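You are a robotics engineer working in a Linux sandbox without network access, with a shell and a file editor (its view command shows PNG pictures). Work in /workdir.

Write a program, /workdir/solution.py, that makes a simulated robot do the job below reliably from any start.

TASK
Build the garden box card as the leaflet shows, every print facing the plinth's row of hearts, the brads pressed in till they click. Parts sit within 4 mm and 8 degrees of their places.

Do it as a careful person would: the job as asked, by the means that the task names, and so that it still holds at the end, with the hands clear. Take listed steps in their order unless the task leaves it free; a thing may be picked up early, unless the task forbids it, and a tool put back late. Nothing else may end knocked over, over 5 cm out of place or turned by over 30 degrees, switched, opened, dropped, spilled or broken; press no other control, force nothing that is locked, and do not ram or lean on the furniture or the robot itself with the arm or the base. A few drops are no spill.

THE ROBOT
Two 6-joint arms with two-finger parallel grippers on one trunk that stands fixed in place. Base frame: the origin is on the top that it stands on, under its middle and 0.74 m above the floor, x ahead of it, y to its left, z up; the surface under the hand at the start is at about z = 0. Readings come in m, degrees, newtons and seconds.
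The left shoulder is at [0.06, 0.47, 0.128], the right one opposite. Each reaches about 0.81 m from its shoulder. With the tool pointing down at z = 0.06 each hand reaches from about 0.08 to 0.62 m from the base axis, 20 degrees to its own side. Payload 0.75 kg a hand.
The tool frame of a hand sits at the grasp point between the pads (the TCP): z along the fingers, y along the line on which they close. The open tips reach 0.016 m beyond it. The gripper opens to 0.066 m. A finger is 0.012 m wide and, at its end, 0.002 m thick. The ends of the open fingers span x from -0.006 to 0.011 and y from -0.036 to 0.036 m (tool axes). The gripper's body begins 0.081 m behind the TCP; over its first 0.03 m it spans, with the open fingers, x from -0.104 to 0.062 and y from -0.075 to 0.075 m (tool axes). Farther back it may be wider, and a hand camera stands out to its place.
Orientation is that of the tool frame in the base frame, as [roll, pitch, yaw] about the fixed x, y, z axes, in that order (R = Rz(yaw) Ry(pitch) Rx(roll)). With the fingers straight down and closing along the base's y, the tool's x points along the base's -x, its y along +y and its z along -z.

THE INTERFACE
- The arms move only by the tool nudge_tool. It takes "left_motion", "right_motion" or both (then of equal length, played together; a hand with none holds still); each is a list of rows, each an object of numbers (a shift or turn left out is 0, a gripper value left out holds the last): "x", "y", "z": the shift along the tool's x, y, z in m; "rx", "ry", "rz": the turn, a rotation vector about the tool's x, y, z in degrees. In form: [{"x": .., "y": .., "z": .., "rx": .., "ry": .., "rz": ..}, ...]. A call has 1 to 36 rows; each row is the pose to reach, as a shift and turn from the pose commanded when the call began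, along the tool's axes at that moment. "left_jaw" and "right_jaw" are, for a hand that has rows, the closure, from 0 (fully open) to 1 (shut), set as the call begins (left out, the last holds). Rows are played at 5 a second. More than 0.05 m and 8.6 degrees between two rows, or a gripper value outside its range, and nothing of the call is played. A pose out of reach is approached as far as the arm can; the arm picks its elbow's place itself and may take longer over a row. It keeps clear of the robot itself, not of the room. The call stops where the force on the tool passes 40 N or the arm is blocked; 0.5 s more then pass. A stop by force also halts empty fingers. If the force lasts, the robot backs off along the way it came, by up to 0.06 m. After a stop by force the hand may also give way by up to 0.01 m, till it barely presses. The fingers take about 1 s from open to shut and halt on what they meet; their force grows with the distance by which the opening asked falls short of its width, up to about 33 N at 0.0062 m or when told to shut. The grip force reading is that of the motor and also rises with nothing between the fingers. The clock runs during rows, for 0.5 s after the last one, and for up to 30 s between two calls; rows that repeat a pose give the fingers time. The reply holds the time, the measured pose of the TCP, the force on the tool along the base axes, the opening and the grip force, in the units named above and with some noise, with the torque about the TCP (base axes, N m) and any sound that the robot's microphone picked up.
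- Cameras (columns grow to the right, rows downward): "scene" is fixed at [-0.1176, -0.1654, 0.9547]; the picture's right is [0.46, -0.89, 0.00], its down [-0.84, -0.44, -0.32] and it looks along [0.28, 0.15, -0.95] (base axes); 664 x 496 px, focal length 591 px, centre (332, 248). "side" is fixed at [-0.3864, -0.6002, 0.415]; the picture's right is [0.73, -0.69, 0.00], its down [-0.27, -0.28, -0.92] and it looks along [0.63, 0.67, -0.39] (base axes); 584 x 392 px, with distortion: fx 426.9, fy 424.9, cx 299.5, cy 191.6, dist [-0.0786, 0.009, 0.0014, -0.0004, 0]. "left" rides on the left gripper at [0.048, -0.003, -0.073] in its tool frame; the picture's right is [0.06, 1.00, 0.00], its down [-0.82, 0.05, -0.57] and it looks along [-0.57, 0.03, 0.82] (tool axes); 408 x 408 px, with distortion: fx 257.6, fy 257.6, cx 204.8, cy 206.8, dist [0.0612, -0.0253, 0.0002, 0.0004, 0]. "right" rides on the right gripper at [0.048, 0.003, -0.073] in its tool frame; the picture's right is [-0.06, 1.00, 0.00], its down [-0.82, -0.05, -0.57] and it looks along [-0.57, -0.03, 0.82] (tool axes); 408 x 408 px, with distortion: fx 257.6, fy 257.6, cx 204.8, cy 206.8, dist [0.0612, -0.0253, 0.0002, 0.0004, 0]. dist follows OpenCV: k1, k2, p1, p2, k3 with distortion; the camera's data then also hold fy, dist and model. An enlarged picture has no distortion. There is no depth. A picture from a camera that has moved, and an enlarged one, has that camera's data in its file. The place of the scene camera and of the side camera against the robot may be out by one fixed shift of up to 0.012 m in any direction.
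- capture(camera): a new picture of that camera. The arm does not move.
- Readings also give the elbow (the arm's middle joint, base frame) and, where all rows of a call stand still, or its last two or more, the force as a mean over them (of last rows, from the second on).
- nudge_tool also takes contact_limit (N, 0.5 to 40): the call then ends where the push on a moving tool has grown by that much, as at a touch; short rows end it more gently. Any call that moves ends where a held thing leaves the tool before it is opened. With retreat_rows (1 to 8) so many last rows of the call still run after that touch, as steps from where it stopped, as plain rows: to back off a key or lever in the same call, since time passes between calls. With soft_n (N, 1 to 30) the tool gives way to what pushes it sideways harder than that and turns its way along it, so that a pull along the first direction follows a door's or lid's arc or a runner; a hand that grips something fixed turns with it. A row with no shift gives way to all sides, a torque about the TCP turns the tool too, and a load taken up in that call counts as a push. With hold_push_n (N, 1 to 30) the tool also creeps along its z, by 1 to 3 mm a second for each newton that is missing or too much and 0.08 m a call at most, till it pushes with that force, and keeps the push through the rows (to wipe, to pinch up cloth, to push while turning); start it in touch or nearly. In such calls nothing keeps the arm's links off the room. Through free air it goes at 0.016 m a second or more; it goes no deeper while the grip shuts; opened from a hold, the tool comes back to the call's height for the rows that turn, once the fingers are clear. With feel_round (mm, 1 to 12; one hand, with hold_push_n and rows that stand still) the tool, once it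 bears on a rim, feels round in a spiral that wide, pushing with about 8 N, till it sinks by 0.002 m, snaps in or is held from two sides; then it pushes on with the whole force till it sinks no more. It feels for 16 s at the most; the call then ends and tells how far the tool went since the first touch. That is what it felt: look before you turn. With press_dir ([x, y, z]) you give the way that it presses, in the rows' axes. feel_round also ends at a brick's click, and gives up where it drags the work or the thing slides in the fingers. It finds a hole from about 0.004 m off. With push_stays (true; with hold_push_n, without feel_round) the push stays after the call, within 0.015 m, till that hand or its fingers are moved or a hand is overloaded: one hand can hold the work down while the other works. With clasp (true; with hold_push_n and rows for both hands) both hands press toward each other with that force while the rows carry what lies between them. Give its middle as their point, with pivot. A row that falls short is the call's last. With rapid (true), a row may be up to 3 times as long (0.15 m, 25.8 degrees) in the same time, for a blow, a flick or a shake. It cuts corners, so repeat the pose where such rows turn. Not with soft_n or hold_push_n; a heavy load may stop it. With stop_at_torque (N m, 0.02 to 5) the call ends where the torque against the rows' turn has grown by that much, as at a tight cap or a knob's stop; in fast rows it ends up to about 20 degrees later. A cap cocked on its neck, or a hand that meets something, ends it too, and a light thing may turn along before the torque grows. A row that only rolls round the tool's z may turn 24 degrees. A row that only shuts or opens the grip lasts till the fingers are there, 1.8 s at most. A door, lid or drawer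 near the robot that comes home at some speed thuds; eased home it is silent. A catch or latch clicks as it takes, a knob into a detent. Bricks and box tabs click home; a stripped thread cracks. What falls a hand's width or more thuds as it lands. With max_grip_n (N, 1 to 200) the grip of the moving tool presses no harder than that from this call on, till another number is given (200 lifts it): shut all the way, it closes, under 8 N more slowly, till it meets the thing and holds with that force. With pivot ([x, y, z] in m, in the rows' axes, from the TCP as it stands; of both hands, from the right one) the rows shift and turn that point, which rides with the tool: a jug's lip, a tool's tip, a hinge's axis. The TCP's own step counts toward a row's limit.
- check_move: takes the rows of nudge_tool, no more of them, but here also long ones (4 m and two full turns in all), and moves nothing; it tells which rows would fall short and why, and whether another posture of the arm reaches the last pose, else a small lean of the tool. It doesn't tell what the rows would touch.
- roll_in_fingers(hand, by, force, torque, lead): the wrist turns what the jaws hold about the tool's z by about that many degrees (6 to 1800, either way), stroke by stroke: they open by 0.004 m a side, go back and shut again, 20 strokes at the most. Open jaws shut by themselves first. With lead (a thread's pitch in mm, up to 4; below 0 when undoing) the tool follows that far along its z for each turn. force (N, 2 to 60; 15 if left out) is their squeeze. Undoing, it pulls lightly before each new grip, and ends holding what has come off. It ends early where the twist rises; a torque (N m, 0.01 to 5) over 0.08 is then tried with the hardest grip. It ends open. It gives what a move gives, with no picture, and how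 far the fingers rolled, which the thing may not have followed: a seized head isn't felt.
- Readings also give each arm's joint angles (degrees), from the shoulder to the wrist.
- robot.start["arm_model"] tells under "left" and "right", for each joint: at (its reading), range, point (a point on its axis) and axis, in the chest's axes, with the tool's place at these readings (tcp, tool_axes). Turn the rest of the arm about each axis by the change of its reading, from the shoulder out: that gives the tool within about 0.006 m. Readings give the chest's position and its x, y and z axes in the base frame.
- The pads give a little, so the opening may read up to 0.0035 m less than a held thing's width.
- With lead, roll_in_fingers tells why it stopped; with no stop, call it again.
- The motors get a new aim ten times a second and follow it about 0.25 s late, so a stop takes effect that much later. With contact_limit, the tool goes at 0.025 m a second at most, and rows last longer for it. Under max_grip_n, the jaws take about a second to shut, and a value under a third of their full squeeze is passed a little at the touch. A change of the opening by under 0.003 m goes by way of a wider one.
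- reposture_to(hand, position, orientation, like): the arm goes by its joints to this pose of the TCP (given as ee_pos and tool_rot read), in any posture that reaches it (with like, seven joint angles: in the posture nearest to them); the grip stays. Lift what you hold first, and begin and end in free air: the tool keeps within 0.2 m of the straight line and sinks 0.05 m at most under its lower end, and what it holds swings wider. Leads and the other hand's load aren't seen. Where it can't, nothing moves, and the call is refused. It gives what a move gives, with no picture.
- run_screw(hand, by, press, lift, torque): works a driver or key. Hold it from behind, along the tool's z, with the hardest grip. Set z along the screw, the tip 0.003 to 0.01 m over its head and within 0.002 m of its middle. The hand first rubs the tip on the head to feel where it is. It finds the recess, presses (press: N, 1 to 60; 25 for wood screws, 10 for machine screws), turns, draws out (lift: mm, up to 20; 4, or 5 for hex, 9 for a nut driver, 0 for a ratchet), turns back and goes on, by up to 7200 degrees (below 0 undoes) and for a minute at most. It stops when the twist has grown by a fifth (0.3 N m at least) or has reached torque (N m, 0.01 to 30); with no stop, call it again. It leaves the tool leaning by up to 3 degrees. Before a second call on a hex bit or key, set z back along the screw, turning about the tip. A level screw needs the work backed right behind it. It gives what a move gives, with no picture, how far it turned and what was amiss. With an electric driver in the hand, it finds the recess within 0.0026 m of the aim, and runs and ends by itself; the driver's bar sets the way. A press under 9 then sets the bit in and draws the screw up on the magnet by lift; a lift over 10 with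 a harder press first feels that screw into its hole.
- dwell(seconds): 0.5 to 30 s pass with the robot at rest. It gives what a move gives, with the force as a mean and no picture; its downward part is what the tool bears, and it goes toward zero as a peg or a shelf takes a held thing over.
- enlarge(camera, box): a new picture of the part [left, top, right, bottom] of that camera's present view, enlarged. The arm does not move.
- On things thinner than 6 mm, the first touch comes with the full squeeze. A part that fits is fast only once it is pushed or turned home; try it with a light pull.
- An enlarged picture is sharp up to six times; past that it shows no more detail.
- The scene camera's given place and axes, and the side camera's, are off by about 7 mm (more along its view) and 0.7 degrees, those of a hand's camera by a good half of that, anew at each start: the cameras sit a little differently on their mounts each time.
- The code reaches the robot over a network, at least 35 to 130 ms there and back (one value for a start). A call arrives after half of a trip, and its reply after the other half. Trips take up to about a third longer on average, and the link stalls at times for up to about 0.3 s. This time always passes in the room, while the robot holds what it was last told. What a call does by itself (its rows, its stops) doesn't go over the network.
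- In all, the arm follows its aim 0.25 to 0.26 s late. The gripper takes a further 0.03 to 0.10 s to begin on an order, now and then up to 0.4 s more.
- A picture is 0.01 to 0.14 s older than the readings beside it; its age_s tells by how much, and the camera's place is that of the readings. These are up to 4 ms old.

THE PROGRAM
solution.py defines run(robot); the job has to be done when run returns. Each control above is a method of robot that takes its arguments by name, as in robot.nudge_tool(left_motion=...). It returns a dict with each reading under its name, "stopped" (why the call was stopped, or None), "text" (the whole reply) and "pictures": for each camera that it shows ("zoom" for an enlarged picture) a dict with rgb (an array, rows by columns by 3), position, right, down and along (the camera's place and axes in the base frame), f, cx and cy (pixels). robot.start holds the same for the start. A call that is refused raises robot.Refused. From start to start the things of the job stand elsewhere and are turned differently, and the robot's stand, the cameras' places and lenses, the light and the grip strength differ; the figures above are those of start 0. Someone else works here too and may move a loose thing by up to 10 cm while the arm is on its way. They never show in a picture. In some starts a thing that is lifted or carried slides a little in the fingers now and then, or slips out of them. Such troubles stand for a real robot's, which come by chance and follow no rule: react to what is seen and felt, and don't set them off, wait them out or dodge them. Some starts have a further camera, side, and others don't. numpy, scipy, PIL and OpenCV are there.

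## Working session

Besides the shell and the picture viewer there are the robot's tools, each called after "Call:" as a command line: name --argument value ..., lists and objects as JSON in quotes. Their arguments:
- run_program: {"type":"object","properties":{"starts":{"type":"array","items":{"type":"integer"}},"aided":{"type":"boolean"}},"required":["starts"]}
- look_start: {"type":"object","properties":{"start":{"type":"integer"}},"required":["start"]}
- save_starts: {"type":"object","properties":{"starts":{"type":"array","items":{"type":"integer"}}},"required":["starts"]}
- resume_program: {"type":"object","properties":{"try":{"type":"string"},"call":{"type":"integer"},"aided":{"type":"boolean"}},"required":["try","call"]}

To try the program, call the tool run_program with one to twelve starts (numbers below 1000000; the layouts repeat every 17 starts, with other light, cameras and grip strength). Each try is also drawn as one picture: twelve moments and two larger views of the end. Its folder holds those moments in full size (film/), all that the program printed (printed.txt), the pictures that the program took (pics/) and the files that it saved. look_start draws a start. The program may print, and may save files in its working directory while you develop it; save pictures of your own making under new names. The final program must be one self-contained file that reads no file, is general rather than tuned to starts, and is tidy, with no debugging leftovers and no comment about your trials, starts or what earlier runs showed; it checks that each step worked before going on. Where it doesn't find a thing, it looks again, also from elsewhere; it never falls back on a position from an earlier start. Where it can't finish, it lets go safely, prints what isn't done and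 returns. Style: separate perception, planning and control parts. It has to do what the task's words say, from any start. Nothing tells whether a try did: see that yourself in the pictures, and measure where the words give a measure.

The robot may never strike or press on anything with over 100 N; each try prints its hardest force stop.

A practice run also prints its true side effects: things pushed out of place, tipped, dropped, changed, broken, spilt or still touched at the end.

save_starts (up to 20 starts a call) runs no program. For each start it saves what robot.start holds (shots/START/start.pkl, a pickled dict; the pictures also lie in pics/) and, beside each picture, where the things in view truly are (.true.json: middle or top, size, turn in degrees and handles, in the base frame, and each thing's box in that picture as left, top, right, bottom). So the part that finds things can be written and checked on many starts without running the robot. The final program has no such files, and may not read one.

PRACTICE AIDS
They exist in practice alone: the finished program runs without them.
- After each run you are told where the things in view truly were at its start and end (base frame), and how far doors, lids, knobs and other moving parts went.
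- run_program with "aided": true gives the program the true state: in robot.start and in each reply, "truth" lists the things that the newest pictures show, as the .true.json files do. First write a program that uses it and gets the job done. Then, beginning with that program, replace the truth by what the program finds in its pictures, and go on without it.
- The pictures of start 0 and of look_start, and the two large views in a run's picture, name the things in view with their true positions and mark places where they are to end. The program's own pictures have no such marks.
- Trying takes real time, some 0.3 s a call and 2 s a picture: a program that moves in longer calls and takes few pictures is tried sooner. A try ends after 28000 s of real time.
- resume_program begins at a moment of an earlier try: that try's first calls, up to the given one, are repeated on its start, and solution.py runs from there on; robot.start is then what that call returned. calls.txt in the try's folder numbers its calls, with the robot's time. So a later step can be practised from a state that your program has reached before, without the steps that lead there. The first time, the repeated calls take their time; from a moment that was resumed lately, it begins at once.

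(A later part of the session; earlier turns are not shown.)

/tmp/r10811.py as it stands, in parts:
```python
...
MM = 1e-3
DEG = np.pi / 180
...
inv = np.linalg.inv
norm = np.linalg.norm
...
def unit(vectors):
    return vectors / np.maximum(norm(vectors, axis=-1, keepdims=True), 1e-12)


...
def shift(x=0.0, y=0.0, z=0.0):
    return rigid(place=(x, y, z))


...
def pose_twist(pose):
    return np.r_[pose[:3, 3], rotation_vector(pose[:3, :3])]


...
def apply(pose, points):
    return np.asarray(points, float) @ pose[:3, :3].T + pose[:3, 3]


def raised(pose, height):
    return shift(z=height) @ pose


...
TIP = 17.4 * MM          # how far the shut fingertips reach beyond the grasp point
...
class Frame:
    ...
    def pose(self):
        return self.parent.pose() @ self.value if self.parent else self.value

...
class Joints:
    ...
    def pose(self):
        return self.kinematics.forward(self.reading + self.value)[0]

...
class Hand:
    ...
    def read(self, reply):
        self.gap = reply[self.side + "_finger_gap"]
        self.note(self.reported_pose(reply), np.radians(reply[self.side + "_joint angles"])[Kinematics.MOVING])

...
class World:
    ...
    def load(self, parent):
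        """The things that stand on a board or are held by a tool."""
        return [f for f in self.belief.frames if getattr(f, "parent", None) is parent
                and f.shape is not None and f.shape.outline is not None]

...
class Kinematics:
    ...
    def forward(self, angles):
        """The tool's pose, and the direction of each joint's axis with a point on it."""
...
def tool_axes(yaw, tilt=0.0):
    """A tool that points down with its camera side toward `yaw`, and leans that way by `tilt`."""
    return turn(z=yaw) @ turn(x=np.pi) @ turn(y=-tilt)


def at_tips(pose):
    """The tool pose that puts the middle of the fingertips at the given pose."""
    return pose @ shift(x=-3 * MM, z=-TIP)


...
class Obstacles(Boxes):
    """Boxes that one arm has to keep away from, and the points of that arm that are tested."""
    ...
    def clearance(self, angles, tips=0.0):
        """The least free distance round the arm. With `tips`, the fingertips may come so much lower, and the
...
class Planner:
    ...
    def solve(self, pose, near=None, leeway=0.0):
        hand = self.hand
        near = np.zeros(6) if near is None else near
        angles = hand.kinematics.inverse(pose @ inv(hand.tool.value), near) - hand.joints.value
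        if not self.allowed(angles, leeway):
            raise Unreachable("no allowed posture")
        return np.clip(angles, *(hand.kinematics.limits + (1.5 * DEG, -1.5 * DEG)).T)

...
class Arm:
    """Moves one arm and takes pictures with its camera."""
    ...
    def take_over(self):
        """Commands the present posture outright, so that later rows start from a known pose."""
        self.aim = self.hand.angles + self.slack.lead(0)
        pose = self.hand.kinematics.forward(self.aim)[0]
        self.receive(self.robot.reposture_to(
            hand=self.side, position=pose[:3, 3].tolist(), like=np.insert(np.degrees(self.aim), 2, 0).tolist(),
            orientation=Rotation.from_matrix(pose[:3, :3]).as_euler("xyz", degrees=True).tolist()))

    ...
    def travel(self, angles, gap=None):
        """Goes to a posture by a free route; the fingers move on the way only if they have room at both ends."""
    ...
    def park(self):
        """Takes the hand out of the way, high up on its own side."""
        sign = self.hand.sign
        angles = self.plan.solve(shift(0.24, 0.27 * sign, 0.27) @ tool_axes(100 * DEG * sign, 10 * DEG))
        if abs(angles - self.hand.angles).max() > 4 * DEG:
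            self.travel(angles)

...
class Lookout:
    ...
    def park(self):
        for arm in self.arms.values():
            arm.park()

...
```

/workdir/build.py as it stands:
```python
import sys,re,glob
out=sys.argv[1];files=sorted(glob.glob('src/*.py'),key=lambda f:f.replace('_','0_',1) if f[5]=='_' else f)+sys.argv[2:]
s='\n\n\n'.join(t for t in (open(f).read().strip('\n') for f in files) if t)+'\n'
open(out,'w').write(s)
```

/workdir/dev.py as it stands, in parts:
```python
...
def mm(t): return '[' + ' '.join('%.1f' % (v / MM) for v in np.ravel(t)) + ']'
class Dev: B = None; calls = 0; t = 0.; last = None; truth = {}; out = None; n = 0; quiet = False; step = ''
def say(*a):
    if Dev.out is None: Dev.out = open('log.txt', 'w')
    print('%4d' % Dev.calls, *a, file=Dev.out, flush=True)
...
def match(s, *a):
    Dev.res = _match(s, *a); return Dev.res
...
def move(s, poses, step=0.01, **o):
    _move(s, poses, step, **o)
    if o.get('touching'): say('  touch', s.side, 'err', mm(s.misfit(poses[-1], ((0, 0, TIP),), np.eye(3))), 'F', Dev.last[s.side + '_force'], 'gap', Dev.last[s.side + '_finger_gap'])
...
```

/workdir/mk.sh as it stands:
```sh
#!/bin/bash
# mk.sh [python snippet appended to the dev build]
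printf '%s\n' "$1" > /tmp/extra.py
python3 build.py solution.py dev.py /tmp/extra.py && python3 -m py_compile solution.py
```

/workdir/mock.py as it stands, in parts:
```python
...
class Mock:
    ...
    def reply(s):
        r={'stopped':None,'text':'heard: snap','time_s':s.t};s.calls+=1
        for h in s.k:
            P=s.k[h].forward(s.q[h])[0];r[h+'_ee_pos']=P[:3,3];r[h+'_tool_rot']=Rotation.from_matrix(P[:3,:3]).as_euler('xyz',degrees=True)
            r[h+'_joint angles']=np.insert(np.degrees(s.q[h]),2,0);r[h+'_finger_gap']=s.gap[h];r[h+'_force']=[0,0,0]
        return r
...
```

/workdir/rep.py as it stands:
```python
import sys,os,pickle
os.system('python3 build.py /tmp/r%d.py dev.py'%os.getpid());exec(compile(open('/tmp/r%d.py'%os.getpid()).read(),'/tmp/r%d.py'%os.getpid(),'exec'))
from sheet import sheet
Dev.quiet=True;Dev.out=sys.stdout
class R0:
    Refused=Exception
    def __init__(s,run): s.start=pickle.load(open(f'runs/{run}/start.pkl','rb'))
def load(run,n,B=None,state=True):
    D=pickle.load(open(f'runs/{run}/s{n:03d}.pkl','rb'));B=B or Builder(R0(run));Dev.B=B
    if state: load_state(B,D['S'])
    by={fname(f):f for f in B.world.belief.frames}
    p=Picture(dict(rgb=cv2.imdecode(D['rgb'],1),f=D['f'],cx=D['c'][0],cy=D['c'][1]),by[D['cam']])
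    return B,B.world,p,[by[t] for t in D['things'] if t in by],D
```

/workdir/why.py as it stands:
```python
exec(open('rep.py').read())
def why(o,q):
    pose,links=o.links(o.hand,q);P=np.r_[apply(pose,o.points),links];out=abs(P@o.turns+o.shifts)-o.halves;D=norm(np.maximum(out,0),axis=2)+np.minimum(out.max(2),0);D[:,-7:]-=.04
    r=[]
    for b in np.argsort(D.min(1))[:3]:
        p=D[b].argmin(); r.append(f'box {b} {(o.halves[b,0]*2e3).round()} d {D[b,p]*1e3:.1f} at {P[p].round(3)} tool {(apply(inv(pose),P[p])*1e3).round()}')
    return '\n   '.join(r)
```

```bash
cd /workdir && cut -c1-220 runs/028_start61/log.txt; cat runs/028_start61/calls.txt | tail -35
```

```text
 777 == brad 3 sim 0 real 0
 780   spots [56.3 -22.3 11.0] all 1
 782   sight right [56.3 -22.3 11.0] {44: (220, 0.944), 90: (230, 0.94), 0: (0, 0.918), 180: (0, 0.858)}
 785   sight right [56.3 -22.3 11.0] {44: (280, 0.965), 0: (0, 0.942), 90: (310, 0.895), 180: (0, 0.83)}
 785   see 1 right -> brad 3 OK bra88:0.98 rel [0.3 0.5 -0.2 8.3 -0.8 0.4] own [0.3 0.5 -0.2 8.3 -0.8 0.4] 0.4s
 785   bradplan right grip [ 0.04 -0.27 -0.96] [-0.75  0.63 -0.2 ] at [55.0 -18.8 6.0] axis [-0.02 -0.69  0.72] REST [53.1 -90.1 6.0][-0.69  0.02  0.72] 30.2s
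 789   see 2 right -> brad 3 OK bra77:1.00 rel [1.1 0.7 0.2 1.5 -0.5 0.4] own [0.9 0.6 0.2 1.5 -0.5 0.4] 0.3s
 791   see 3 right -> brad 3 OK bra81:0.98 rel [0.0 0.0 -0.0 0.1 -0.4 -0.8] own [0.0 0.0 -0.0 0.1 -0.4 -0.8] 0.3s
 799   settle right 8 [5.8 3.8 -9.0] -> [0.6 -7.1 0.0]
 800 STOPPED stopped in row 5 (right hand): the force on the tool passed its limit at 46 N (the readings are from after the stop); the commanded pose is now the measured one
 800 Traceback (most recent call last):
  File "solution.py", line 2954, in run
    try: step(); status(B)
         ~~~~^^
  File "solution.py", line 2796, in <lambda>
    yield brad.name, lambda brad=brad: self.insist(self.build_brad, brad)
                                       ~~~~~~~~~~~^^^^^^^^^^^^^^^^^^^^^^^
  File "solution.py", line 2367, in insist
    return step(*arguments)
  File "solution.py", line 2749, in build_brad
    self.take_brad(brad, holes)
    ~~~~~~~~~~~~~~^^^^^^^^^^^^^
  File "solution.py", line 2693, in take_brad
    self.grasp(arm, brad, plan.grip, BradPlan.OPEN, 18 * MM)
    ~~~~~~~~~~^^^^^^^^^^^^^^^^^^^^^^^^^^^^^^^^^^^^^^^^^^^^^^
  File "solution.py", line 2421, in grasp
    arm.set_gap(opening)
    ~~~~~~~~~~~^^^^^^^^^
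  File "solution.py", line 2889, in set_gap
    g = _gap(s, gap, *a, **o); say('  gap', s.side, mm(gap), mm(g), Dev.last[s.side + '_gripper_force']); return g
  File "solution.py", line 2083, in set_gap
    self.send([self.hand.angles + self.slack.lead(0)] * rows, gap, **options)
    ~~~~~~~~~^^^^^^^^^^^^^^^^^^^^^^^^^^^^^^^^^^^^^^^^^^^^^^^^^^^^^^^^^^^^^^^^
  File "solution.py", line 1964, in send
    self.take_over()
    ~~~~~~~~~~~~~~^^
  File "solution.py", line 1954, in take_over
    self.receive(self.robot.reposture_to(
                 ~~~~~~~~~~~~~~~~~~~~~~~^
        hand=self.side, position=pose[:3, 3].tolist(), like=np.insert(np.degrees(self.aim), 2, 0).tolist(),
        ^^^^^^^^^^^^^^^^^^^^^^^^^^^^^^^^^^^^^^^^^^^^^^^^^^^^^^^^^^^^^^^^^^^^^^^^^^^^^^^^^^^^^^^^^^^^^^^^^^^
        orientation=Rotation.from_matrix(pose[:3, :3]).as_euler("xyz", degrees=True).tolist()))
        ^^^^^^^^^^^^^^^^^^^^^^^^^^^^^^^^^^^^^^^^^^^^^^^^^^^^^^^^^^^^^^^^^^^^^^^^^^^^^^^^^^^^^^
  File "solution.py", line 2854, in call
    rep = getattr(s.r, k)(**kw); Dev.calls += 1; Dev.t = rep.get('time_s', Dev.t)
           ~~~~~~~~~~~~^^
Refused: it found no way there; nothing moved

 801   gap left [66.0] [66.0] 0.0
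 802   touch left err [0.4 1.1 -1.5] F [-1.6, 0.4, -1.8] gap 0.066
 804   gap right [38.8] [38.4] 0.0
 805   touch right err [-0.2 2.6 -13.5] F [-0.8, -0.2, -2.6] gap 0.0388
 808 STOPPED stopped in row 3 (right hand): the force on the tool passed its limit at 40 N (the readings are from after the stop); the commanded pose is now the measured one
774 1298.3 s nudge_tool
775 1299.7 s nudge_tool
776 1300.7 s nudge_tool
777 1300.8 s enlarge
778 1305.7 s nudge_tool
779 1311.0 s nudge_tool
780 1311.2 s enlarge
781 1318.5 s nudge_tool
782 1318.6 s enlarge
783 1328.1 s nudge_tool
784 1330.1 s nudge_tool
785 1330.2 s enlarge
786 1368.0 s nudge_tool
787 1369.0 s nudge_tool
788 1371.7 s nudge_tool
789 1371.8 s enlarge
790 1372.9 s nudge_tool
791 1373.0 s enlarge
792 1374.2 s nudge_tool
793 1375.2 s nudge_tool
794 1376.3 s nudge_tool
795 1377.1 s nudge_tool
796 1377.9 s nudge_tool
797 1378.8 s nudge_tool
798 1379.6 s nudge_tool
799 1380.4 s nudge_tool
800 1382.0 s nudge_tool
801 1383.5 s nudge_tool
802 1385.3 s nudge_tool
803 1386.3 s nudge_tool
804 1388.0 s nudge_tool
805 1389.0 s nudge_tool
806 1390.1 s nudge_tool
807 1391.4 s nudge_tool
808 1392.8 s nudge_tool
```

View /workdir/runs/028_start61/film.png

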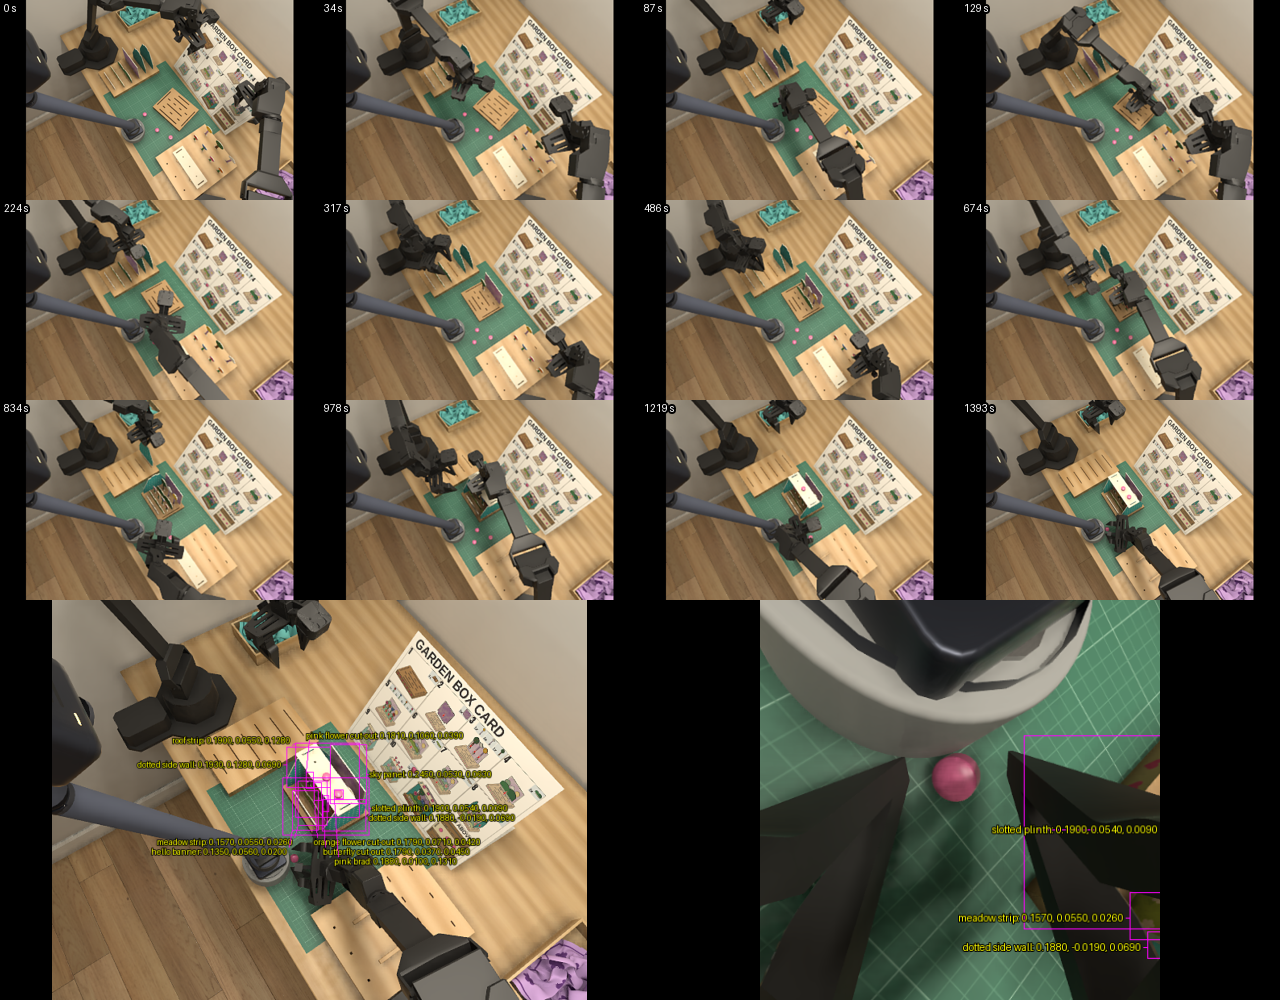

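```bash
cd /workdir && cat > /tmp/t.py <<'E'
exec(open('why.py').read())
B,W,p,th,D=load('028_start61',3)
A=B.arms['right'];brad=W.brads[2]
o=Obstacles(W,A.hand,31*MM,[brad],alone=True)
f=open('runs/028_start61/joints.pkl','rb')
while True:
    try: d=pickle.load(f)
    except EOFError: break
    if d['side']!='right' or d['call']<786: continue
    g=d['path'][-1];q=d['q']
    print(d['call'],'goal',np.degrees(g).round(1),'err',np.degrees(q-g).round(1),'tip',mm(apply(A.hand.pose(q),(0,0,TIP))),'goal tip',mm(apply(A.hand.pose(g),(0,0,TIP))))
    if d['call'] in(789-1,790,792,799,805): print('  ',why(o,q)); print('  goal:',why(o,g))
E
python3 /tmp/t.py; grep -n "class Proxy" -A22 dev.py; ls runs/028_start61 runs/028_start61/film
```

```text
787 goal [ 81.1  -0.7 120.2  41.1  30.1  75.7] err [ 0.1  0.2 -0.7 -1.   0.4  0.7] tip [57.8 -21.5 119.2] goal tip [57.5 -23.1 118.3]
788 goal [ 81.1   9.1 126.3  69.9  20.8  44.1] err [ 0.2 -0.   0.2 -0.4 -0.4 -0. ] tip [57.6 -24.5 36.5] goal tip [57.5 -23.1 38.3]
   box 9 [ 28. 100.  40.] d 3.8 at [ 0.042 -0.034  0.033] tool [  8. -17.  17.]
   box 7 [ 28. 100.  40.] d 5.4 at [ 0.042 -0.034  0.033] tool [  8. -17.  17.]
   box 3 [ 72.  72. 100.] d 6.2 at [ 0.042 -0.034  0.033] tool [  8. -17.  17.]
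  goal: box 9 [ 28. 100.  40.] d 2.9 at [ 0.042 -0.033  0.035] tool [  8. -17.  17.]
   box 7 [ 28. 100.  40.] d 5.9 at [ 0.042 -0.033  0.035] tool [  8. -17.  17.]
   box 3 [ 72.  72. 100.] d 6.0 at [ 0.042 -0.033  0.035] tool [  8. -17.  17.]
790 goal [ 82.   10.4 127.   73.3  18.1  40.8] err [-0.7 -1.2 -0.4 -3.7  2.2  3.2] tip [57.6 -24.9 36.2] goal tip [58.1 -24.0 26.9]
   box 9 [ 28. 100.  40.] d 3.9 at [ 0.042 -0.035  0.033] tool [  8. -17.  17.]
   box 7 [ 28. 100.  40.] d 5.3 at [ 0.042 -0.035  0.033] tool [  8. -17.  17.]
   box 3 [ 72.  72. 100.] d 6.2 at [ 0.042 -0.035  0.033] tool [  8. -17.  17.]
  goal: box 9 [ 28. 100.  40.] d 3.7 at [ 0.043 -0.034  0.023] tool [  8. -17.  17.]
   box 7 [ 28. 100.  40.] d 5.6 at [ 0.042 -0.039  0.032] tool [ 11. -17.   7.]
   box 3 [ 72.  72. 100.] d 6.7 at [ 0.043 -0.034  0.023] tool [  8. -17.  17.]
792 goal [ 82.1  10.7 127.   73.5  18.   41.4] err [-0.8 -1.5 -0.4 -3.9  2.4  2.6] tip [57.2 -25.2 35.9] goal tip [58.1 -24.0 24.8]
   box 9 [ 28. 100.  40.] d 3.7 at [ 0.042 -0.035  0.033] tool [  8. -17.  17.]
   box 7 [ 28. 100.  40.] d 4.8 at [ 0.042 -0.035  0.033] tool [  8. -17.  17.]
   box 3 [ 72.  72. 100.] d 5.8 at [ 0.042 -0.035  0.033] tool [  8. -17.  17.]
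  goal: box 9 [ 28. 100.  40.] d 3.5 at [ 0.042 -0.033  0.021] tool [  8. -17.  17.]
   box 7 [ 28. 100.  40.] d 5.4 at [ 0.042 -0.039  0.031] tool [ 11. -17.   7.]
   box 3 [ 72.  72. 100.] d 6.5 at [ 0.042 -0.039  0.031] tool [ 11. -17.   7.]
793 goal [ 82.1  10.7 127.   73.5  18.   41.4] err [-0.6 -1.2 -0.1 -3.2  2.3  2. ] tip [55.9 -26.8 32.5] goal tip [58.1 -24.0 24.8]
794 goal [ 82.1  10.7 127.   73.5  18.   41.4] err [-0.5 -0.7  0.2 -2.4  2.   1.3] tip [55.5 -28.2 27.9] goal tip [58.1 -24.0 24.8]
795 goal [ 82.1  10.7 127.   73.5  18.   41.4] err [-0.5 -0.7  0.2 -2.6  1.9  1.5] tip [55.5 -28.5 27.6] goal tip [58.1 -24.0 24.8]
796 goal [ 82.1  10.7 127.   73.5  18.   41.4] err [-0.5 -0.6  0.2 -2.4  1.9  1.3] tip [55.3 -28.5 26.8] goal tip [58.1 -24.0 24.8]
797 goal [ 82.1  10.7 127.   73.5  18.   41.4] err [-0.4 -0.2  0.3 -1.8  1.7  0.6] tip [54.9 -28.7 24.0] goal tip [58.1 -24.0 24.8]
798 goal [ 82.1  10.7 127.   73.5  18.   41.4] err [-0.2  0.1  0.2 -2.   1.6  0.8] tip [53.8 -28.9 22.0] goal tip [58.1 -24.0 24.8]
799 goal [ 82.1  10.7 127.   73.5  18.   41.4] err [-0.2  0.1  0.2 -2.   1.6  0.8] tip [53.8 -28.9 22.0] goal tip [58.1 -24.0 24.8]
   box 7 [ 28. 100.  40.] d 2.6 at [ 0.039 -0.038  0.019] tool [  8. -16.  17.]
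   box 9 [ 28. 100.  40.] d 2.8 at [ 0.038 -0.039  0.019] tool [  8. -17.  17.]
   box 3 [ 72.  72. 100.] d 3.7 at [ 0.039 -0.038  0.019] tool [  8. -16.  17.]
  goal: box 9 [ 28. 100.  40.] d 3.5 at [ 0.042 -0.033  0.021] tool [  8. -17.  17.]
   box 7 [ 28. 100.  40.] d 5.4 at [ 0.042 -0.039  0.031] tool [ 11. -17.   7.]
   box 3 [ 72.  72. 100.] d 6.5 at [ 0.042 -0.039  0.031] tool [ 11. -17.   7.]
805 goal [ 81.4   8.9 127.6  66.7  20.9  47.9] err [-0.   2.5  0.   6.9 -0.6 -7.5] tip [54.4 -32.3 15.7] goal tip [54.7 -34.9 29.2]
   box 9 [ 28. 100.  40.] d 5.4 at [ 0.04  -0.041  0.013] tool [  8. -16.  17.]
   box 7 [ 28. 100.  40.] d 5.6 at [ 0.04  -0.041  0.013] tool [  8. -16.  17.]
   box 3 [ 72.  72. 100.] d 6.5 at [ 0.04  -0.041  0.013] tool [  8. -16.  17.]
  goal: box 9 [ 28. 100.  40.] d 7.6 at [ 0.04  -0.044  0.027] tool [  8. -16.  17.]
   box 7 [ 28. 100.  40.] d 7.9 at [ 0.04  -0.044  0.027] tool [  8. -16.  17.]
   box 3 [ 72.  72. 100.] d 8.8 at [ 0.04  -0.044  0.027] tool [  8. -16.  17.]
806 goal [ 81.3  -1.4 120.5  38.1  32.   79.4] err [  0.1  12.8   6.9  38.1 -11.9 -41.7] tip [54.4 -28.0 19.6] goal tip [54.4 -32.3 115.7]
36:class Proxy:
37-    def __init__(s, r, start=None): s.r = r; s.start = start or r.start; s.Refused = r.Refused
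38-    def __getattr__(s, k):
39-        def call(**kw):
40-            rep = getattr(s.r, k)(**kw); Dev.calls += 1; Dev.t = rep.get('time_s', Dev.t)
41-            if 'left_force' in rep: Dev.last = rep
42-            if rep.get('truth'): Dev.truth = rep['truth']
43-            if rep.get('stopped'): say('STOPPED', rep['stopped'])
44-            for l in rep['text'].split('\n'):
45-                if any(w in l for w in ('sound', 'heard', 'click', 'thud')): say('SOUND', l[:200])
46-            if Dev.calls < 12: say(k, rep['text'][:600].replace('\n', ' | ')) if k == 'enlarge' and Dev.n == 0 else None
47-            return rep
48-        return call
49-_confirm = World.confirm; _match = Matcher.match; _search = World.search
50-def match(s, *a):
51-    Dev.res = _match(s, *a); return Dev.res
52-Matcher.match = match
53-def confirm(s, picture, things, needed=0.6, least=20, hidden=True):
54-    S = dump_state(Dev.B); f = things[0]; c0 = picture.camera.pose(); p0 = f.pose(); v0 = f.value.copy(); t = time.time()
55-    r = _confirm(s, picture, things, needed, least, hidden); Dev.n += 1
56-    rel = pose_twist(inv(inv(c0) @ p0) @ inv(picture.camera.pose()) @ f.pose())
57-    say('  see', Dev.n, picture.camera.name, '->', f.name, 'OK' if r else 'FAIL', ' '.join('%s%d:%.2f' % (t_.name[:3], n, sh) for t_, (n, sh) in zip(things, Dev.res) if n), 'rel', tw(rel), 'own', tw(pose_twist(inv(v0) @ f.value)), '%.1fs' % (time.time() - t))
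58-    if not Dev.quiet:
runs/028_start61:
b782.png
b785.png
calls.txt
ck_brad_3.pkl
ck_end.pkl
film
film.png
joints.pkl
log.txt
o001.jpg
o002.jpg
o003.jpg
pics
printed.txt
s001.pkl
s002.pkl
s003.pkl
solution.py
start.pkl

runs/028_start61/film:
00_0s.png
01_34s.png
02_87s.png
03_129s.png
04_224s.png
05_317s.png
06_486s.png
07_674s.png
08_834s.png
09_978s.png
10_1219s.png
11_1393s.png
```

```bash
cd /workdir && sed -n 124,145p dev.py; cat > /tmp/probe.txt <<'E'
RESUME=('/workdir/runs/027_start61','ck_brad_3.pkl')
def STEPS(B):
    def probe():
        A=B.arms['right'];W=B.world;R=A.robot
        A.travel(np.radians([81.1,-0.7,120.2,41.1,30.1,75.7]),31*MM)
        def chk(tool):
            q=A.plan.solve(tool,leeway=A.plan.LEEWAY)
            mv=pose_twist(inv(A.hand.kinematics.forward(A.aim)[0])@A.hand.kinematics.forward(q)[0])/np.repeat((1,DEG),3)
            t=R.r.check_move(right_motion=[dict(zip(("x","y","z","rx","ry","rz"),mv.tolist()))])
            o=Obstacles(W,A.hand,31*MM,alone=True)
            pts=apply(tool,o.points);lowp=pts[pts[:,2]<0.047]
            say(mm(apply(tool,(0,0,TIP))),'drum %.1f'%((norm(lowp[:,:2],axis=1).min()-0.05)*1e3 if len(lowp) else 99),'clear %.1f'%(o.clearance(q)*1e3),{k:v for k,v in t.items() if k!='pictures'}['text'][:330].replace('\n',' | '))
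        base=A.hand.pose(np.radians([82.1,10.7,127.,73.5,18.,41.4]))
        for d in (0,3,6,9,12,16,20):
            chk(shift(*unit(np.array([.042,-.034,0]))*d*MM)@base)
        for r in (58,62,66,70,74,78,82):
            chk(shift(0.01,-r*MM,0.008)@at_tips(tool_axes(-90*DEG,30*DEG)))
    yield 'brad 3',probe
E
./mk.sh "$(cat /tmp/probe.txt)"
```

```text
def status(B):
    W = B.world; P = W.plinth.pose()
    say('  state plinth', mm(P[:3, 3]), np.degrees(heading(P)).round(1), *['%s %s %s' % (k, np.degrees(h.joints.value).round(1), tw(pose_twist(h.tool.value))) for k, h in W.hands.items()])
    for t in Dev.truth:
        if t['name'] == 'slotted plinth': say('  truth plinth', t['centre'], t['yaw'])
def run(robot):
    start = None
    if RESUME:
        start = pickle.load(open(RESUME[0] + '/start.pkl', 'rb')); S = pickle.load(open(RESUME[0] + '/' + RESUME[1], 'rb')); Dev.calls = S['calls']
    R = Proxy(robot, start); pickle.dump({k: v for k, v in R.start.items()}, open('start.pkl', 'wb'))
    Dev.B = B = Builder(R); steps = list(STEPS(B) if STEPS else B.steps()); first = 0
    if RESUME: load_state(B, S); first = [n for n, _ in steps].index(S['next'] if len(RESUME) < 3 else RESUME[2])
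    t0 = time.time(); done = []
    for index, (name, step) in list(enumerate(steps))[first:]:
        S = dump_state(B); S.update(calls=Dev.calls, next=name); pickle.dump(S, open('ck_%s.pkl' % name.replace(' ', '_'), 'wb'))
        say('==', name, 'sim', round(Dev.t), 'real', round(time.time() - t0)); Dev.step = name
        try: step(); status(B)
        except Exception as e:
            say(traceback.format_exc()); print('FAILED', name, repr(e)); B.let_go(); break
    S = dump_state(B); S.update(calls=Dev.calls, next=''); pickle.dump(S, open('ck_end.pkl', 'wb'))
    print('end', Dev.calls, round(Dev.t), round(time.time() - t0))
RESUME = None; STEPS = None
```

Call:
resume_program --try "027_start61" --call 777

```text
start 61: the program ran to its end; ended at 1318 s after 16 calls; force stops 0; side effects: none; picture: runs/029_start61/film.png
truly, at the start (base frame, m): slotted plinth middle [0.218, -0.014, 0.009], turned 103.0 degrees; sky panel middle [0.156, 0.271, 0.065], turned -89.0 degrees; tree cut-out middle [0.254, -0.255, 0.057], turned -90.0 degrees; cloud cut-out middle [0.254, -0.325, 0.058], turned -90.0 degrees; sun cut-out middle [0.254, -0.185, 0.062], turned -90.0 degrees; hill strip middle [0.115, 0.271, 0.038], turned -89.0 degrees; pink flower cut-out middle [0.2, -0.281, 0.041], turned -90.0 degrees; orange flower cut-out middle [0.2, -0.333, 0.044], turned -90.0 degrees; butterfly cut-out middle [0.2, -0.229, 0.047], turned -90.0 degrees; red flower cut-out middle [0.2, -0.177, 0.039], turned -90.0 degrees; meadow strip middle [0.073, 0.27, 0.028], turned -89.0 degrees; hello banner middle [0.031, 0.269, 0.022], turned -89.0 degrees; dotted side wall middle [0.199, 0.272, 0.071], turned -89.0 degrees; dotted side wall middle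 [0.241, 0.273, 0.071], turned -89.0 degrees; roof strip middle [0.114, -0.255, 0.03], turned -90.0 degrees; pink brad middle [0.122, -0.111, 0.009], turned 25.0 degrees
truly, at the end (base frame, m): slotted plinth middle [0.19, 0.054, 0.009], turned -92.0 degrees; sky panel middle [0.245, 0.053, 0.063], turned -92.0 degrees; tree cut-out middle [0.224, 0.097, 0.055], turned -92.0 degrees; cloud cut-out middle [0.223, 0.053, 0.056], turned -91.0 degrees; sun cut-out middle [0.221, 0.009, 0.06], turned -92.0 degrees; hill strip middle [0.201, 0.054, 0.036], turned -92.0 degrees; pink flower cut-out middle [0.181, 0.106, 0.039], turned -92.0 degrees; orange flower cut-out middle [0.179, 0.071, 0.042], turned -92.0 degrees; butterfly cut-out middle [0.179, 0.037, 0.045], turned -91.0 degrees; red flower cut-out middle [0.178, 0.003, 0.037], turned -92.0 degrees; meadow strip middle [0.157, 0.055, 0.026], turned -92.0 degrees; hello banner middle [0.135, 0.056, 0.02], turned -92.0 degrees; dotted side wall middle [0.193, 0.128, 0.069], turned 178.0 degrees; dotted side wall middle [0.188, -0.019, 0.069], turned 178.0 degrees; roof strip middle [0.19, 0.055, 0.128], turned 88.0 degrees; pink brad middle [0.188, 0.01, 0.131], turned -17.0 degrees
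end 779 1316 35
```

```bash
cd /workdir && cut -c1-420 runs/029_start61/log.txt
```

```text
 777 == brad 3 sim 0 real 0
 779 [57.9 -24.4 24.4] drum 4.0 clear 3.5 every row is in reach
 779 [60.2 -26.2 24.4] drum 7.0 clear 6.4 every row is in reach
 779 [62.5 -28.1 24.4] drum 10.0 clear 9.4 every row is in reach
 779 [64.9 -30.0 24.4] drum 13.0 clear 12.0 every row is in reach
 779 [67.2 -31.9 24.4] drum 16.0 clear 12.7 every row is in reach
 779 [70.3 -34.4 24.4] drum 20.0 clear 14.5 every row is in reach
 779 [73.4 -36.9 24.4] drum 24.0 clear 15.2 every row is in reach
 779 [10.0 -55.4 9.5] drum 4.1 clear -4.5 right hand would fall short: row 1 (row 1: the arm would meet the robot's body; short by 0.043 m and 43.0 degrees; another posture of the arm reaches the last pose)
 779 [10.0 -59.4 9.5] drum 8.1 clear -0.5 right hand would fall short: row 1 (row 1: the arm would meet the robot's body; short by 0.043 m and 43.0 degrees; another posture of the arm reaches the last pose)
 779 [10.0 -63.4 9.5] drum 12.1 clear 3.5 right hand would fall short: row 1 (row 1: the arm would meet the robot's body; short by 0.042 m and 41.0 degrees; another posture of the arm reaches the last pose)
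 779 [10.0 -67.4 9.5] drum 16.1 clear 5.4 right hand would fall short: row 1 (row 1: the arm would meet the robot's body; short by 0.041 m and 40.0 degrees; another posture of the arm reaches the last pose)
 779 [10.0 -71.4 9.5] drum 20.1 clear 5.4 right hand would fall short: row 1 (row 1: the arm would meet the robot's body; short by 0.039 m and 38.0 degrees; another posture of the arm reaches the last pose)
 779 [10.0 -75.4 9.5] drum 24.0 clear 5.4 every row is in reach
 779 [10.0 -79.4 9.5] drum 28.0 clear 5.4 every row is in reach
 779   state plinth [188.7 56.0 17.6] -91.6 left [ 0.6  0.3 -0.1 -2.6  0.7 -2.2] [0.0 0.0 0.2 0.0 0.1 0.0] right [ 0.  -0.1  0.2  0.6 -0.4  2.5] [-0.0 0.0 0.0 -0.0 -0.0 0.0]
```

```bash
cd /workdir && python3 - <<'E'
import pickle,glob,numpy as np
Q=[];S=[]
for fn in glob.glob('runs/027*/joints.pkl'):
    f=open(fn,'rb')
    while True:
        try: d=pickle.load(f)
        except EOFError: break
        Q.append(np.r_[np.degrees(d['q']),np.degrees(d['q']-d['path'][-1]),d['touching']]);S.append(np.degrees(d['state']))
Q=np.array(Q);S=np.array(S)
print(len(Q),np.sort(Q[:,4])[[0,1,2,5,10,20,50,100]].round(1))
fr=Q[Q[:,-1]==0]
print('err pct',np.percentile(abs(fr[:,6:12]),[50,99,99.9,100],axis=0).round(2))
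print('sag',np.percentile(S[:,:,0],[0,1,50,99,100],axis=0).round(2))
E
cat > /tmp/probe.txt <<'E'
RESUME=('/workdir/runs/027_start61','ck_brad_3.pkl')
_rec=Arm.receive
def rec(s,reply):
    if Dev.calls>786: say('TEXT',reply['text'][:260].replace('\n',' | '),'F',reply['right_force'],'q',reply['right_joint angles'])
    return _rec(s,reply)
Arm.receive=rec
E
./mk.sh "$(cat /tmp/probe.txt)"
```

```text
4973 [18.1 19.  19.8 22.4 30.1 32.  37.3 44.9]
err pct [[0.07 0.15 0.15 0.1  0.15 0.15]
 [0.48 1.34 0.87 0.55 0.65 0.74]
 [0.7  1.75 1.22 0.89 0.92 1.24]
 [1.22 1.84 1.88 1.39 1.38 1.31]]
sag [[-0.39 -1.66 -1.5  -0.64 -0.6  -0.7 ]
 [-0.24 -1.51 -1.08 -0.32 -0.32 -0.36]
 [-0.01 -0.75 -0.5   0.    0.01  0.  ]
 [ 0.23 -0.12 -0.04  0.24  0.33  0.35]
 [ 0.44  0.37  0.57  0.49  0.66  0.63]]
```

Call:
resume_program --try "027_start61" --call 777

```text
start 61: the program ran to its end; ended at 1455 s after 51 calls; force stops 2, the hardest at 48 N; side effects: wd right is still touched; picture: runs/030_start61/film.png
truly, at the start (base frame, m): slotted plinth middle [0.218, -0.014, 0.009], turned 103.0 degrees; sky panel middle [0.156, 0.271, 0.065], turned -89.0 degrees; tree cut-out middle [0.254, -0.255, 0.057], turned -90.0 degrees; cloud cut-out middle [0.254, -0.325, 0.058], turned -90.0 degrees; sun cut-out middle [0.254, -0.185, 0.062], turned -90.0 degrees; hill strip middle [0.115, 0.271, 0.038], turned -89.0 degrees; pink flower cut-out middle [0.2, -0.281, 0.041], turned -90.0 degrees; orange flower cut-out middle [0.2, -0.333, 0.044], turned -90.0 degrees; butterfly cut-out middle [0.2, -0.229, 0.047], turned -90.0 degrees; red flower cut-out middle [0.2, -0.177, 0.039], turned -90.0 degrees; meadow strip middle [0.073, 0.27, 0.028], turned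 -89.0 degrees; hello banner middle [0.031, 0.269, 0.022], turned -89.0 degrees; dotted side wall middle [0.199, 0.272, 0.071], turned -89.0 degrees; dotted side wall middle [0.241, 0.273, 0.071], turned -89.0 degrees; roof strip middle [0.114, -0.255, 0.03], turned -90.0 degrees; pink brad middle [0.122, -0.111, 0.009], turned 25.0 degrees
truly, at the end (base frame, m): slotted plinth middle [0.19, 0.054, 0.009], turned -92.0 degrees; sky panel middle [0.245, 0.053, 0.063], turned -92.0 degrees; tree cut-out middle [0.224, 0.097, 0.055], turned -92.0 degrees; cloud cut-out middle [0.223, 0.053, 0.056], turned -91.0 degrees; sun cut-out middle [0.221, 0.009, 0.06], turned -92.0 degrees; hill strip middle [0.201, 0.054, 0.036], turned -92.0 degrees; pink flower cut-out middle [0.181, 0.106, 0.039], turned -92.0 degrees; orange flower cut-out middle [0.179, 0.071, 0.042], turned -92.0 degrees; butterfly cut-out middle [0.179, 0.037, 0.045], turned -91.0 degrees; red flower cut-out middle [0.178, 0.003, 0.037], turned -92.0 degrees; meadow strip middle [0.157, 0.055, 0.026], turned -92.0 degrees; hello banner middle [0.135, 0.056, 0.02], turned -92.0 degrees; dotted side wall middle [0.193, 0.128, 0.069], turned 178.0 degrees; dotted side wall middle [0.188, -0.019, 0.069], turned 178.0 degrees; roof strip middle [0.19, 0.055, 0.128], turned 88.0 degrees; pink brad middle [0.188, 0.01, 0.131], turned -17.0 degrees
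FAILED brad 3 Refused('it found no way there; nothing moved')
end 827 1455 300
```

```bash
cd /workdir && grep -v "^ *\(File\|~\|\^\)" runs/030_start61/log.txt | sed -E 's/time_s.*F \[/ F [/' | cut -c1-330 | head -120
```

```text
 777 == brad 3 sim 0 real 0
 780   spots [56.3 -22.3 11.0] all 1
 782   sight right [56.3 -22.3 11.0] {44: (220, 0.948), 90: (230, 0.94), 0: (0, 0.922), 180: (0, 0.865)}
 785   sight right [56.3 -22.3 11.0] {44: (280, 0.965), 0: (0, 0.941), 90: (310, 0.897), 180: (0, 0.828)}
 785   see 1 right -> brad 3 OK bra88:0.98 rel [0.2 0.6 -0.1 8.0 -0.8 0.3] own [0.2 0.6 -0.1 8.0 -0.8 0.3] 0.3s
 785   bradplan right grip [ 0.04 -0.26 -0.96] [-0.75  0.63 -0.2 ] at [55.6 -18.8 6.1] axis [-0.02 -0.69  0.72] REST [53.1 -90.1 6.1][-0.69  0.02  0.72] 28.7s
 787 TEXT  F [1.1, -0.3, 2.0] q [81.0, -0.3, 0.0, 119.6, 41.2, 30.4, 75.7]
 788 TEXT  F [1.0, 1.5, 1.2] q [81.0, 9.0, 0.0, 126.6, 70.1, 20.7, 44.1]
 789   see 2 right -> brad 3 OK bra77:0.97 rel [0.6 0.0 0.2 1.8 -0.6 1.2] own [0.5 0.0 0.1 1.8 -0.6 1.2] 0.2s
 790 TEXT  F [0.1, 0.4, 1.8] q [81.0, 9.1, 0.0, 126.6, 70.3, 20.7, 43.9]
 791   see 3 right -> brad 3 OK bra76:0.87 rel [0.1 0.0 -0.0 -0.1 -0.0 0.6] own [0.5 -0.2 0.1 -0.1 -0.1 0.6] 0.3s
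 792 TEXT  F [0.5, 1.4, 0.9] q [81.0, 9.1, 0.0, 126.7, 70.6, 20.6, 43.7]
 793 TEXT  F [0.5, 0.5, 1.4] q [81.1, 9.1, 0.0, 126.7, 70.6, 20.6, 43.7]
 794 TEXT  F [0.8, 1.2, -0.3] q [80.9, 9.1, 0.0, 126.7, 70.4, 21.6, 44.6]
 795 TEXT  F [0.0, 0.7, 1.4] q [80.6, 9.1, 0.0, 126.8, 69.6, 22.3, 45.6]
 796 TEXT  F [0.5, 0.8, 1.2] q [80.7, 9.2, 0.0, 126.8, 69.6, 22.2, 45.6]
 797 TEXT  F [0.3, -0.4, -0.8] q [80.2, 9.2, 0.0, 126.8, 69.0, 24.0, 47.2]
 798 TEXT  F [-0.4, -1.3, 0.4] q [80.0, 9.2, 0.0, 126.8, 68.5, 24.5, 48.0]
 799 TEXT  F [0.6, -0.4, 1.1] q [80.2, 9.4, 0.0, 126.8, 69.1, 24.2, 47.0]
 799   settle right 8 [5.5 4.5 -9.7] -> [6.5 -6.0 -10.4]
 800 TEXT  F [1.1, -1.1, 4.8] q [80.8, 12.2, 0.0, 129.0, 76.5, 22.8, 39.0]
 801 TEXT  F [-0.9, -1.9, 0.4] q [80.5, 12.2, 0.0, 129.0, 76.1, 25.0, 40.9]
 802 TEXT  F [-1.3, -1.7, 0.4] q [80.5, 12.2, 0.0, 129.0, 76.1, 25.0, 40.9]
 803 TEXT  F [-0.8, -3.2, 0.4] q [80.5, 12.2, 0.0, 129.0, 76.1, 25.0, 40.9]
 804 TEXT  F [-0.7, -1.5, 0.2] q [80.5, 12.2, 0.0, 129.0, 76.1, 25.0, 40.9]
 804   settle right 4 [3.1 -19.8 -8.2] -> [7.3 -23.8 -9.5]
 805 TEXT  F [0.0, -1.1, 1.0] q [80.5, 12.2, 0.0, 129.0, 75.1, 25.0, 41.9]
 805   gap right [0.0] [0.0] 26.2
 806 TEXT  F [-0.1, 0.1, 0.9] q [80.5, 12.2, 0.0, 128.9, 74.4, 25.0, 42.6]
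 806   gap right [31.0] [31.0] 0.1
 807 TEXT  F [0.0, -1.5, 0.6] q [80.5, 12.2, 0.0, 128.9, 74.5, 25.0, 42.6]
 807   touch right err [-15.8 -22.8 -31.7] F [0.0, -1.5, 0.6] gap 0.031
 807 LOST brad 3
 808 TEXT  F [-0.8, -0.1, -2.6] q [101.4, -1.9, 0.0, 121.3, -6.4, 43.3, 41.3]
 809 TEXT  F [-1.0, 0.3, 1.3] q [98.2, -1.5, 0.0, 122.8, 13.8, 44.4, 24.8]
 809   gap right [66.0] [66.0] 0.1
 810   sight right [55.5 -19.7 11.0] {90: (210, 0.931), 44: (220, 0.93), 0: (0, 0.919), 180: (0, 0.82)}
 811 TEXT  F [-0.2, -1.1, 0.6] q [79.5, 9.0, 0.0, 120.5, 38.7, 37.4, -126.4]
 812   sight right [55.5 -19.7 11.0] {44: (280, 0.969), 90: (300, 0.939), 0: (0, 0.934), 180: (0, 0.765)}
 812   see 4 right -> brad 3 OK bra86:1.00 rel [0.3 0.5 -0.2 7.9 -0.5 -1.9] own [0.3 0.5 -0.2 7.8 -0.5 -1.9] 0.3s
 812   bradplan right grip [ 0.05 -0.26 -0.96] [-0.77  0.6  -0.2 ] at [55.6 -19.3 6.0] axis [-0.02 -0.69  0.72] REST [53.1 -90.1 6.0][-0.69  0.02  0.72] 25.2s
 813 TEXT  F [-0.2, 0.4, -2.8] q [76.0, 1.2, 0.0, 115.8, 48.6, 42.4, 68.2]
 814 TEXT  F [1.3, 0.7, 1.6] q [76.8, 4.1, 0.0, 122.2, 55.2, 36.4, 65.0]
 815 TEXT  F [2.1, -8.2, 12.4] q [79.2, 12.9, 0.0, 129.1, 77.9, 27.1, 39.6]
 816   see 5 right -> brad 3 OK bra32:1.00 rel [0.9 -0.4 0.2 2.2 -0.3 -0.3] own [0.7 -0.4 0.2 2.2 -0.3 -0.3] 0.2s
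 817 TEXT  F [3.9, -3.4, 7.2] q [78.3, 13.5, 0.0, 129.3, 81.1, 28.9, 39.3]
 818   see 6 right -> brad 3 OK bra27:1.00 rel [-0.0 0.0 -0.1 -0.1 -0.0 0.0] own [-0.0 0.0 -0.1 -0.1 -0.0 0.0] 0.3s
 819 STOPPED stopped in row 3 (right hand): the force on the tool passed its limit at 47 N (the readings are from after the stop); the commanded pose is now the measured one
 819 TEXT  F [-1.1, -0.2, 1.0] q [76.9, 13.5, 0.0, 129.4, 82.0, 32.7, 38.5]
 819 BACKOFF right False []
 819 Traceback (most recent call last):
    try: step(); status(B)
    yield brad.name, lambda brad=brad: self.insist(self.build_brad, brad)
    self.back_off(setback.arm, setback.slipped)
    say('BACKOFF', arm.side, slipped, [p.name for p in s.world.load(arm.hand.tool)]); _bo(s, arm, slipped)
    arm.withdraw(20 * MM)
    self.move([raised(self.hand.pose(), height)], step, touching=True, hold=0)
    _move(s, poses, step, **o)
    self.follow(self.plan.line(poses, step), **options)
    q0 = s.hand.angles.copy(); st = s.slack.state.copy(); a0 = s.aim; _follow(s, path, gap, hold, touching, **o)
    self.send(aims + aims[-1:] * hold, gap, **options)
    self.take_over()
    self.receive(self.robot.reposture_to(
        hand=self.side, position=pose[:3, 3].tolist(), like=np.insert(np.degrees(self.aim), 2, 0).tolist(),
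        orientation=Rotation.from_matrix(pose[:3, :3]).as_euler("xyz", degrees=True).tolist()))
    rep = getattr(s.r, k)(**kw); Dev.calls += 1; Dev.t = rep.get('time_s', Dev.t)
Refused: it found no way there; nothing moved

 820 TEXT  F [0.8, 0.8, -0.2] q [76.9, 13.5, 0.0, 129.4, 82.0, 32.7, 38.5]
 820   gap left [66.0] [66.0] 0.1
 821 TEXT  F [0.2, -0.9, -1.1] q [76.9, 13.5, 0.0, 129.4, 82.0, 32.7, 38.5]
 821   touch left err [0.6 0.3 0.6] F [-2.1, 1.1, -2.6] gap 0.066
 822 TEXT  F [-0.4, 0.9, -1.0] q [76.9, 13.5, 0.0, 129.4, 82.0, 32.7, 38.5]
 823 TEXT  F [0.4, -0.2, -0.3] q [76.9, 13.5, 0.0, 129.4, 81.5, 32.6, 38.8]
 823   gap right [39.0] [39.0] 0.1
 824 TEXT  F [-1.0, -0.2, 0.0] q [76.9, 13.5, 0.0, 129.4, 81.5, 32.6, 38.8]
 824   touch right err [0.1 0.1 -19.9] F [-1.0, -0.2, 0.0] gap 0.039
 825 TEXT  F [-0.2, -1.6, -0.6] q [76.8, 13.6, 0.0, 129.3, 81.9, 32.4, 38.4]
 826 TEXT  F [0.3, -0.4, -0.6] q [76.8, 13.6, 0.0, 129.3, 81.8, 32.4, 38.5]
 827 STOPPED stopped in row 2 (right hand): the force on the tool passed its limit at 48 N (the readings are from after the stop); the commanded pose is now the measured one
 827 TEXT  F [-0.9, -0.1, 4.7] q [76.1, 13.6, 0.0, 129.3, 84.8, 32.8, 37.5]
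```

View /workdir/runs/030_start61/film.png

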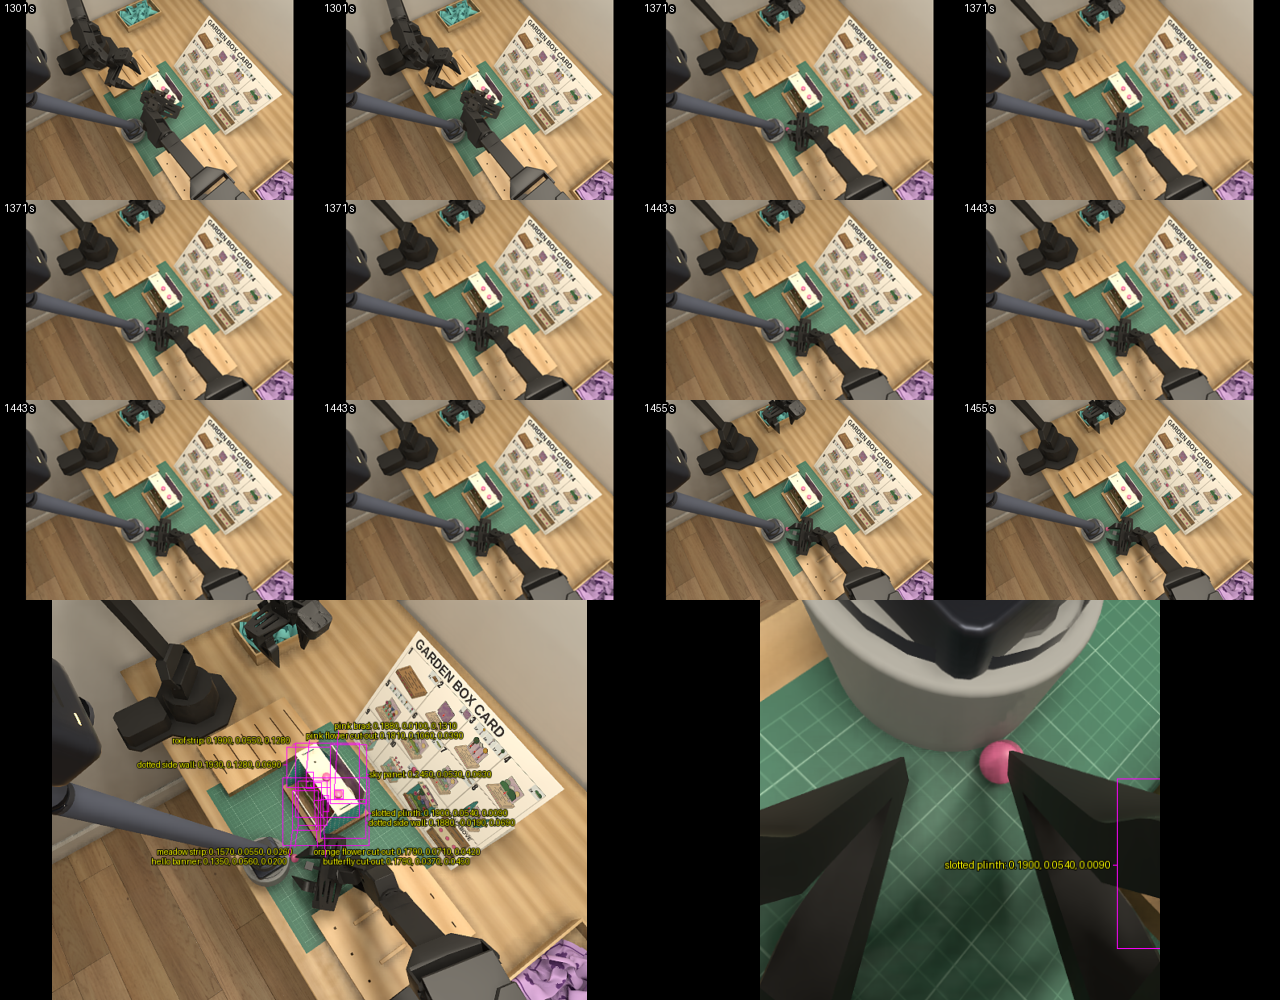

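```bash
cd /workdir && cat > /tmp/probe.txt <<'E'
RESUME=('/workdir/runs/027_start61','ck_brad_3.pkl')
_rec=Arm.receive
import re
def rec(s,reply):
    if Dev.calls>778: say('TEXT',' | '.join(l for l in reply['text'].split('\n') if not re.match(r'(left|right)_|chest|time_s',l)),'F',reply['right_force'],'q',reply['right_joint angles'],[k for k in reply if not re.match(r'(left|right)_|chest|time_s',k)])
    return _rec(s,reply)
Arm.receive=rec
def STEPS(B):
    def probe():
        A=B.arms['right'];W=B.world;R=A.robot
        q0=np.radians([81.1,-0.7,120.2,41.1,30.1,75.7])
        A.travel(q0,31*MM)
        base=A.hand.pose(np.radians([82.1,10.7,127.,73.5,18.,41.4]))
        def chk(tool):
            q=A.plan.solve(tool,leeway=A.plan.LEEWAY)
            mv=pose_twist(inv(A.hand.kinematics.forward(A.aim)[0])@A.hand.kinematics.forward(q)[0])/np.repeat((1,DEG),3)
            say('check',R.r.check_move(right_motion=[dict(zip(("x","y","z","rx","ry","rz"),mv.tolist()))])['text'][:300])
        for d in (16,10,6,0):
            t=shift(*unit(np.array([.042,-.034,0]))*d*MM)@base
            A.move([raised(t,0.05)],touching=True)
            for h in (0.014,0.0,-0.008):
                chk(raised(t,h)); A.move([raised(t,h)],touching=True)
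            A.move([raised(t,0.05)],touching=True)
        A.take_over();A.park()
    yield 'brad 3',probe
E
./mk.sh "$(cat /tmp/probe.txt)"
```

```text
(no output)
```

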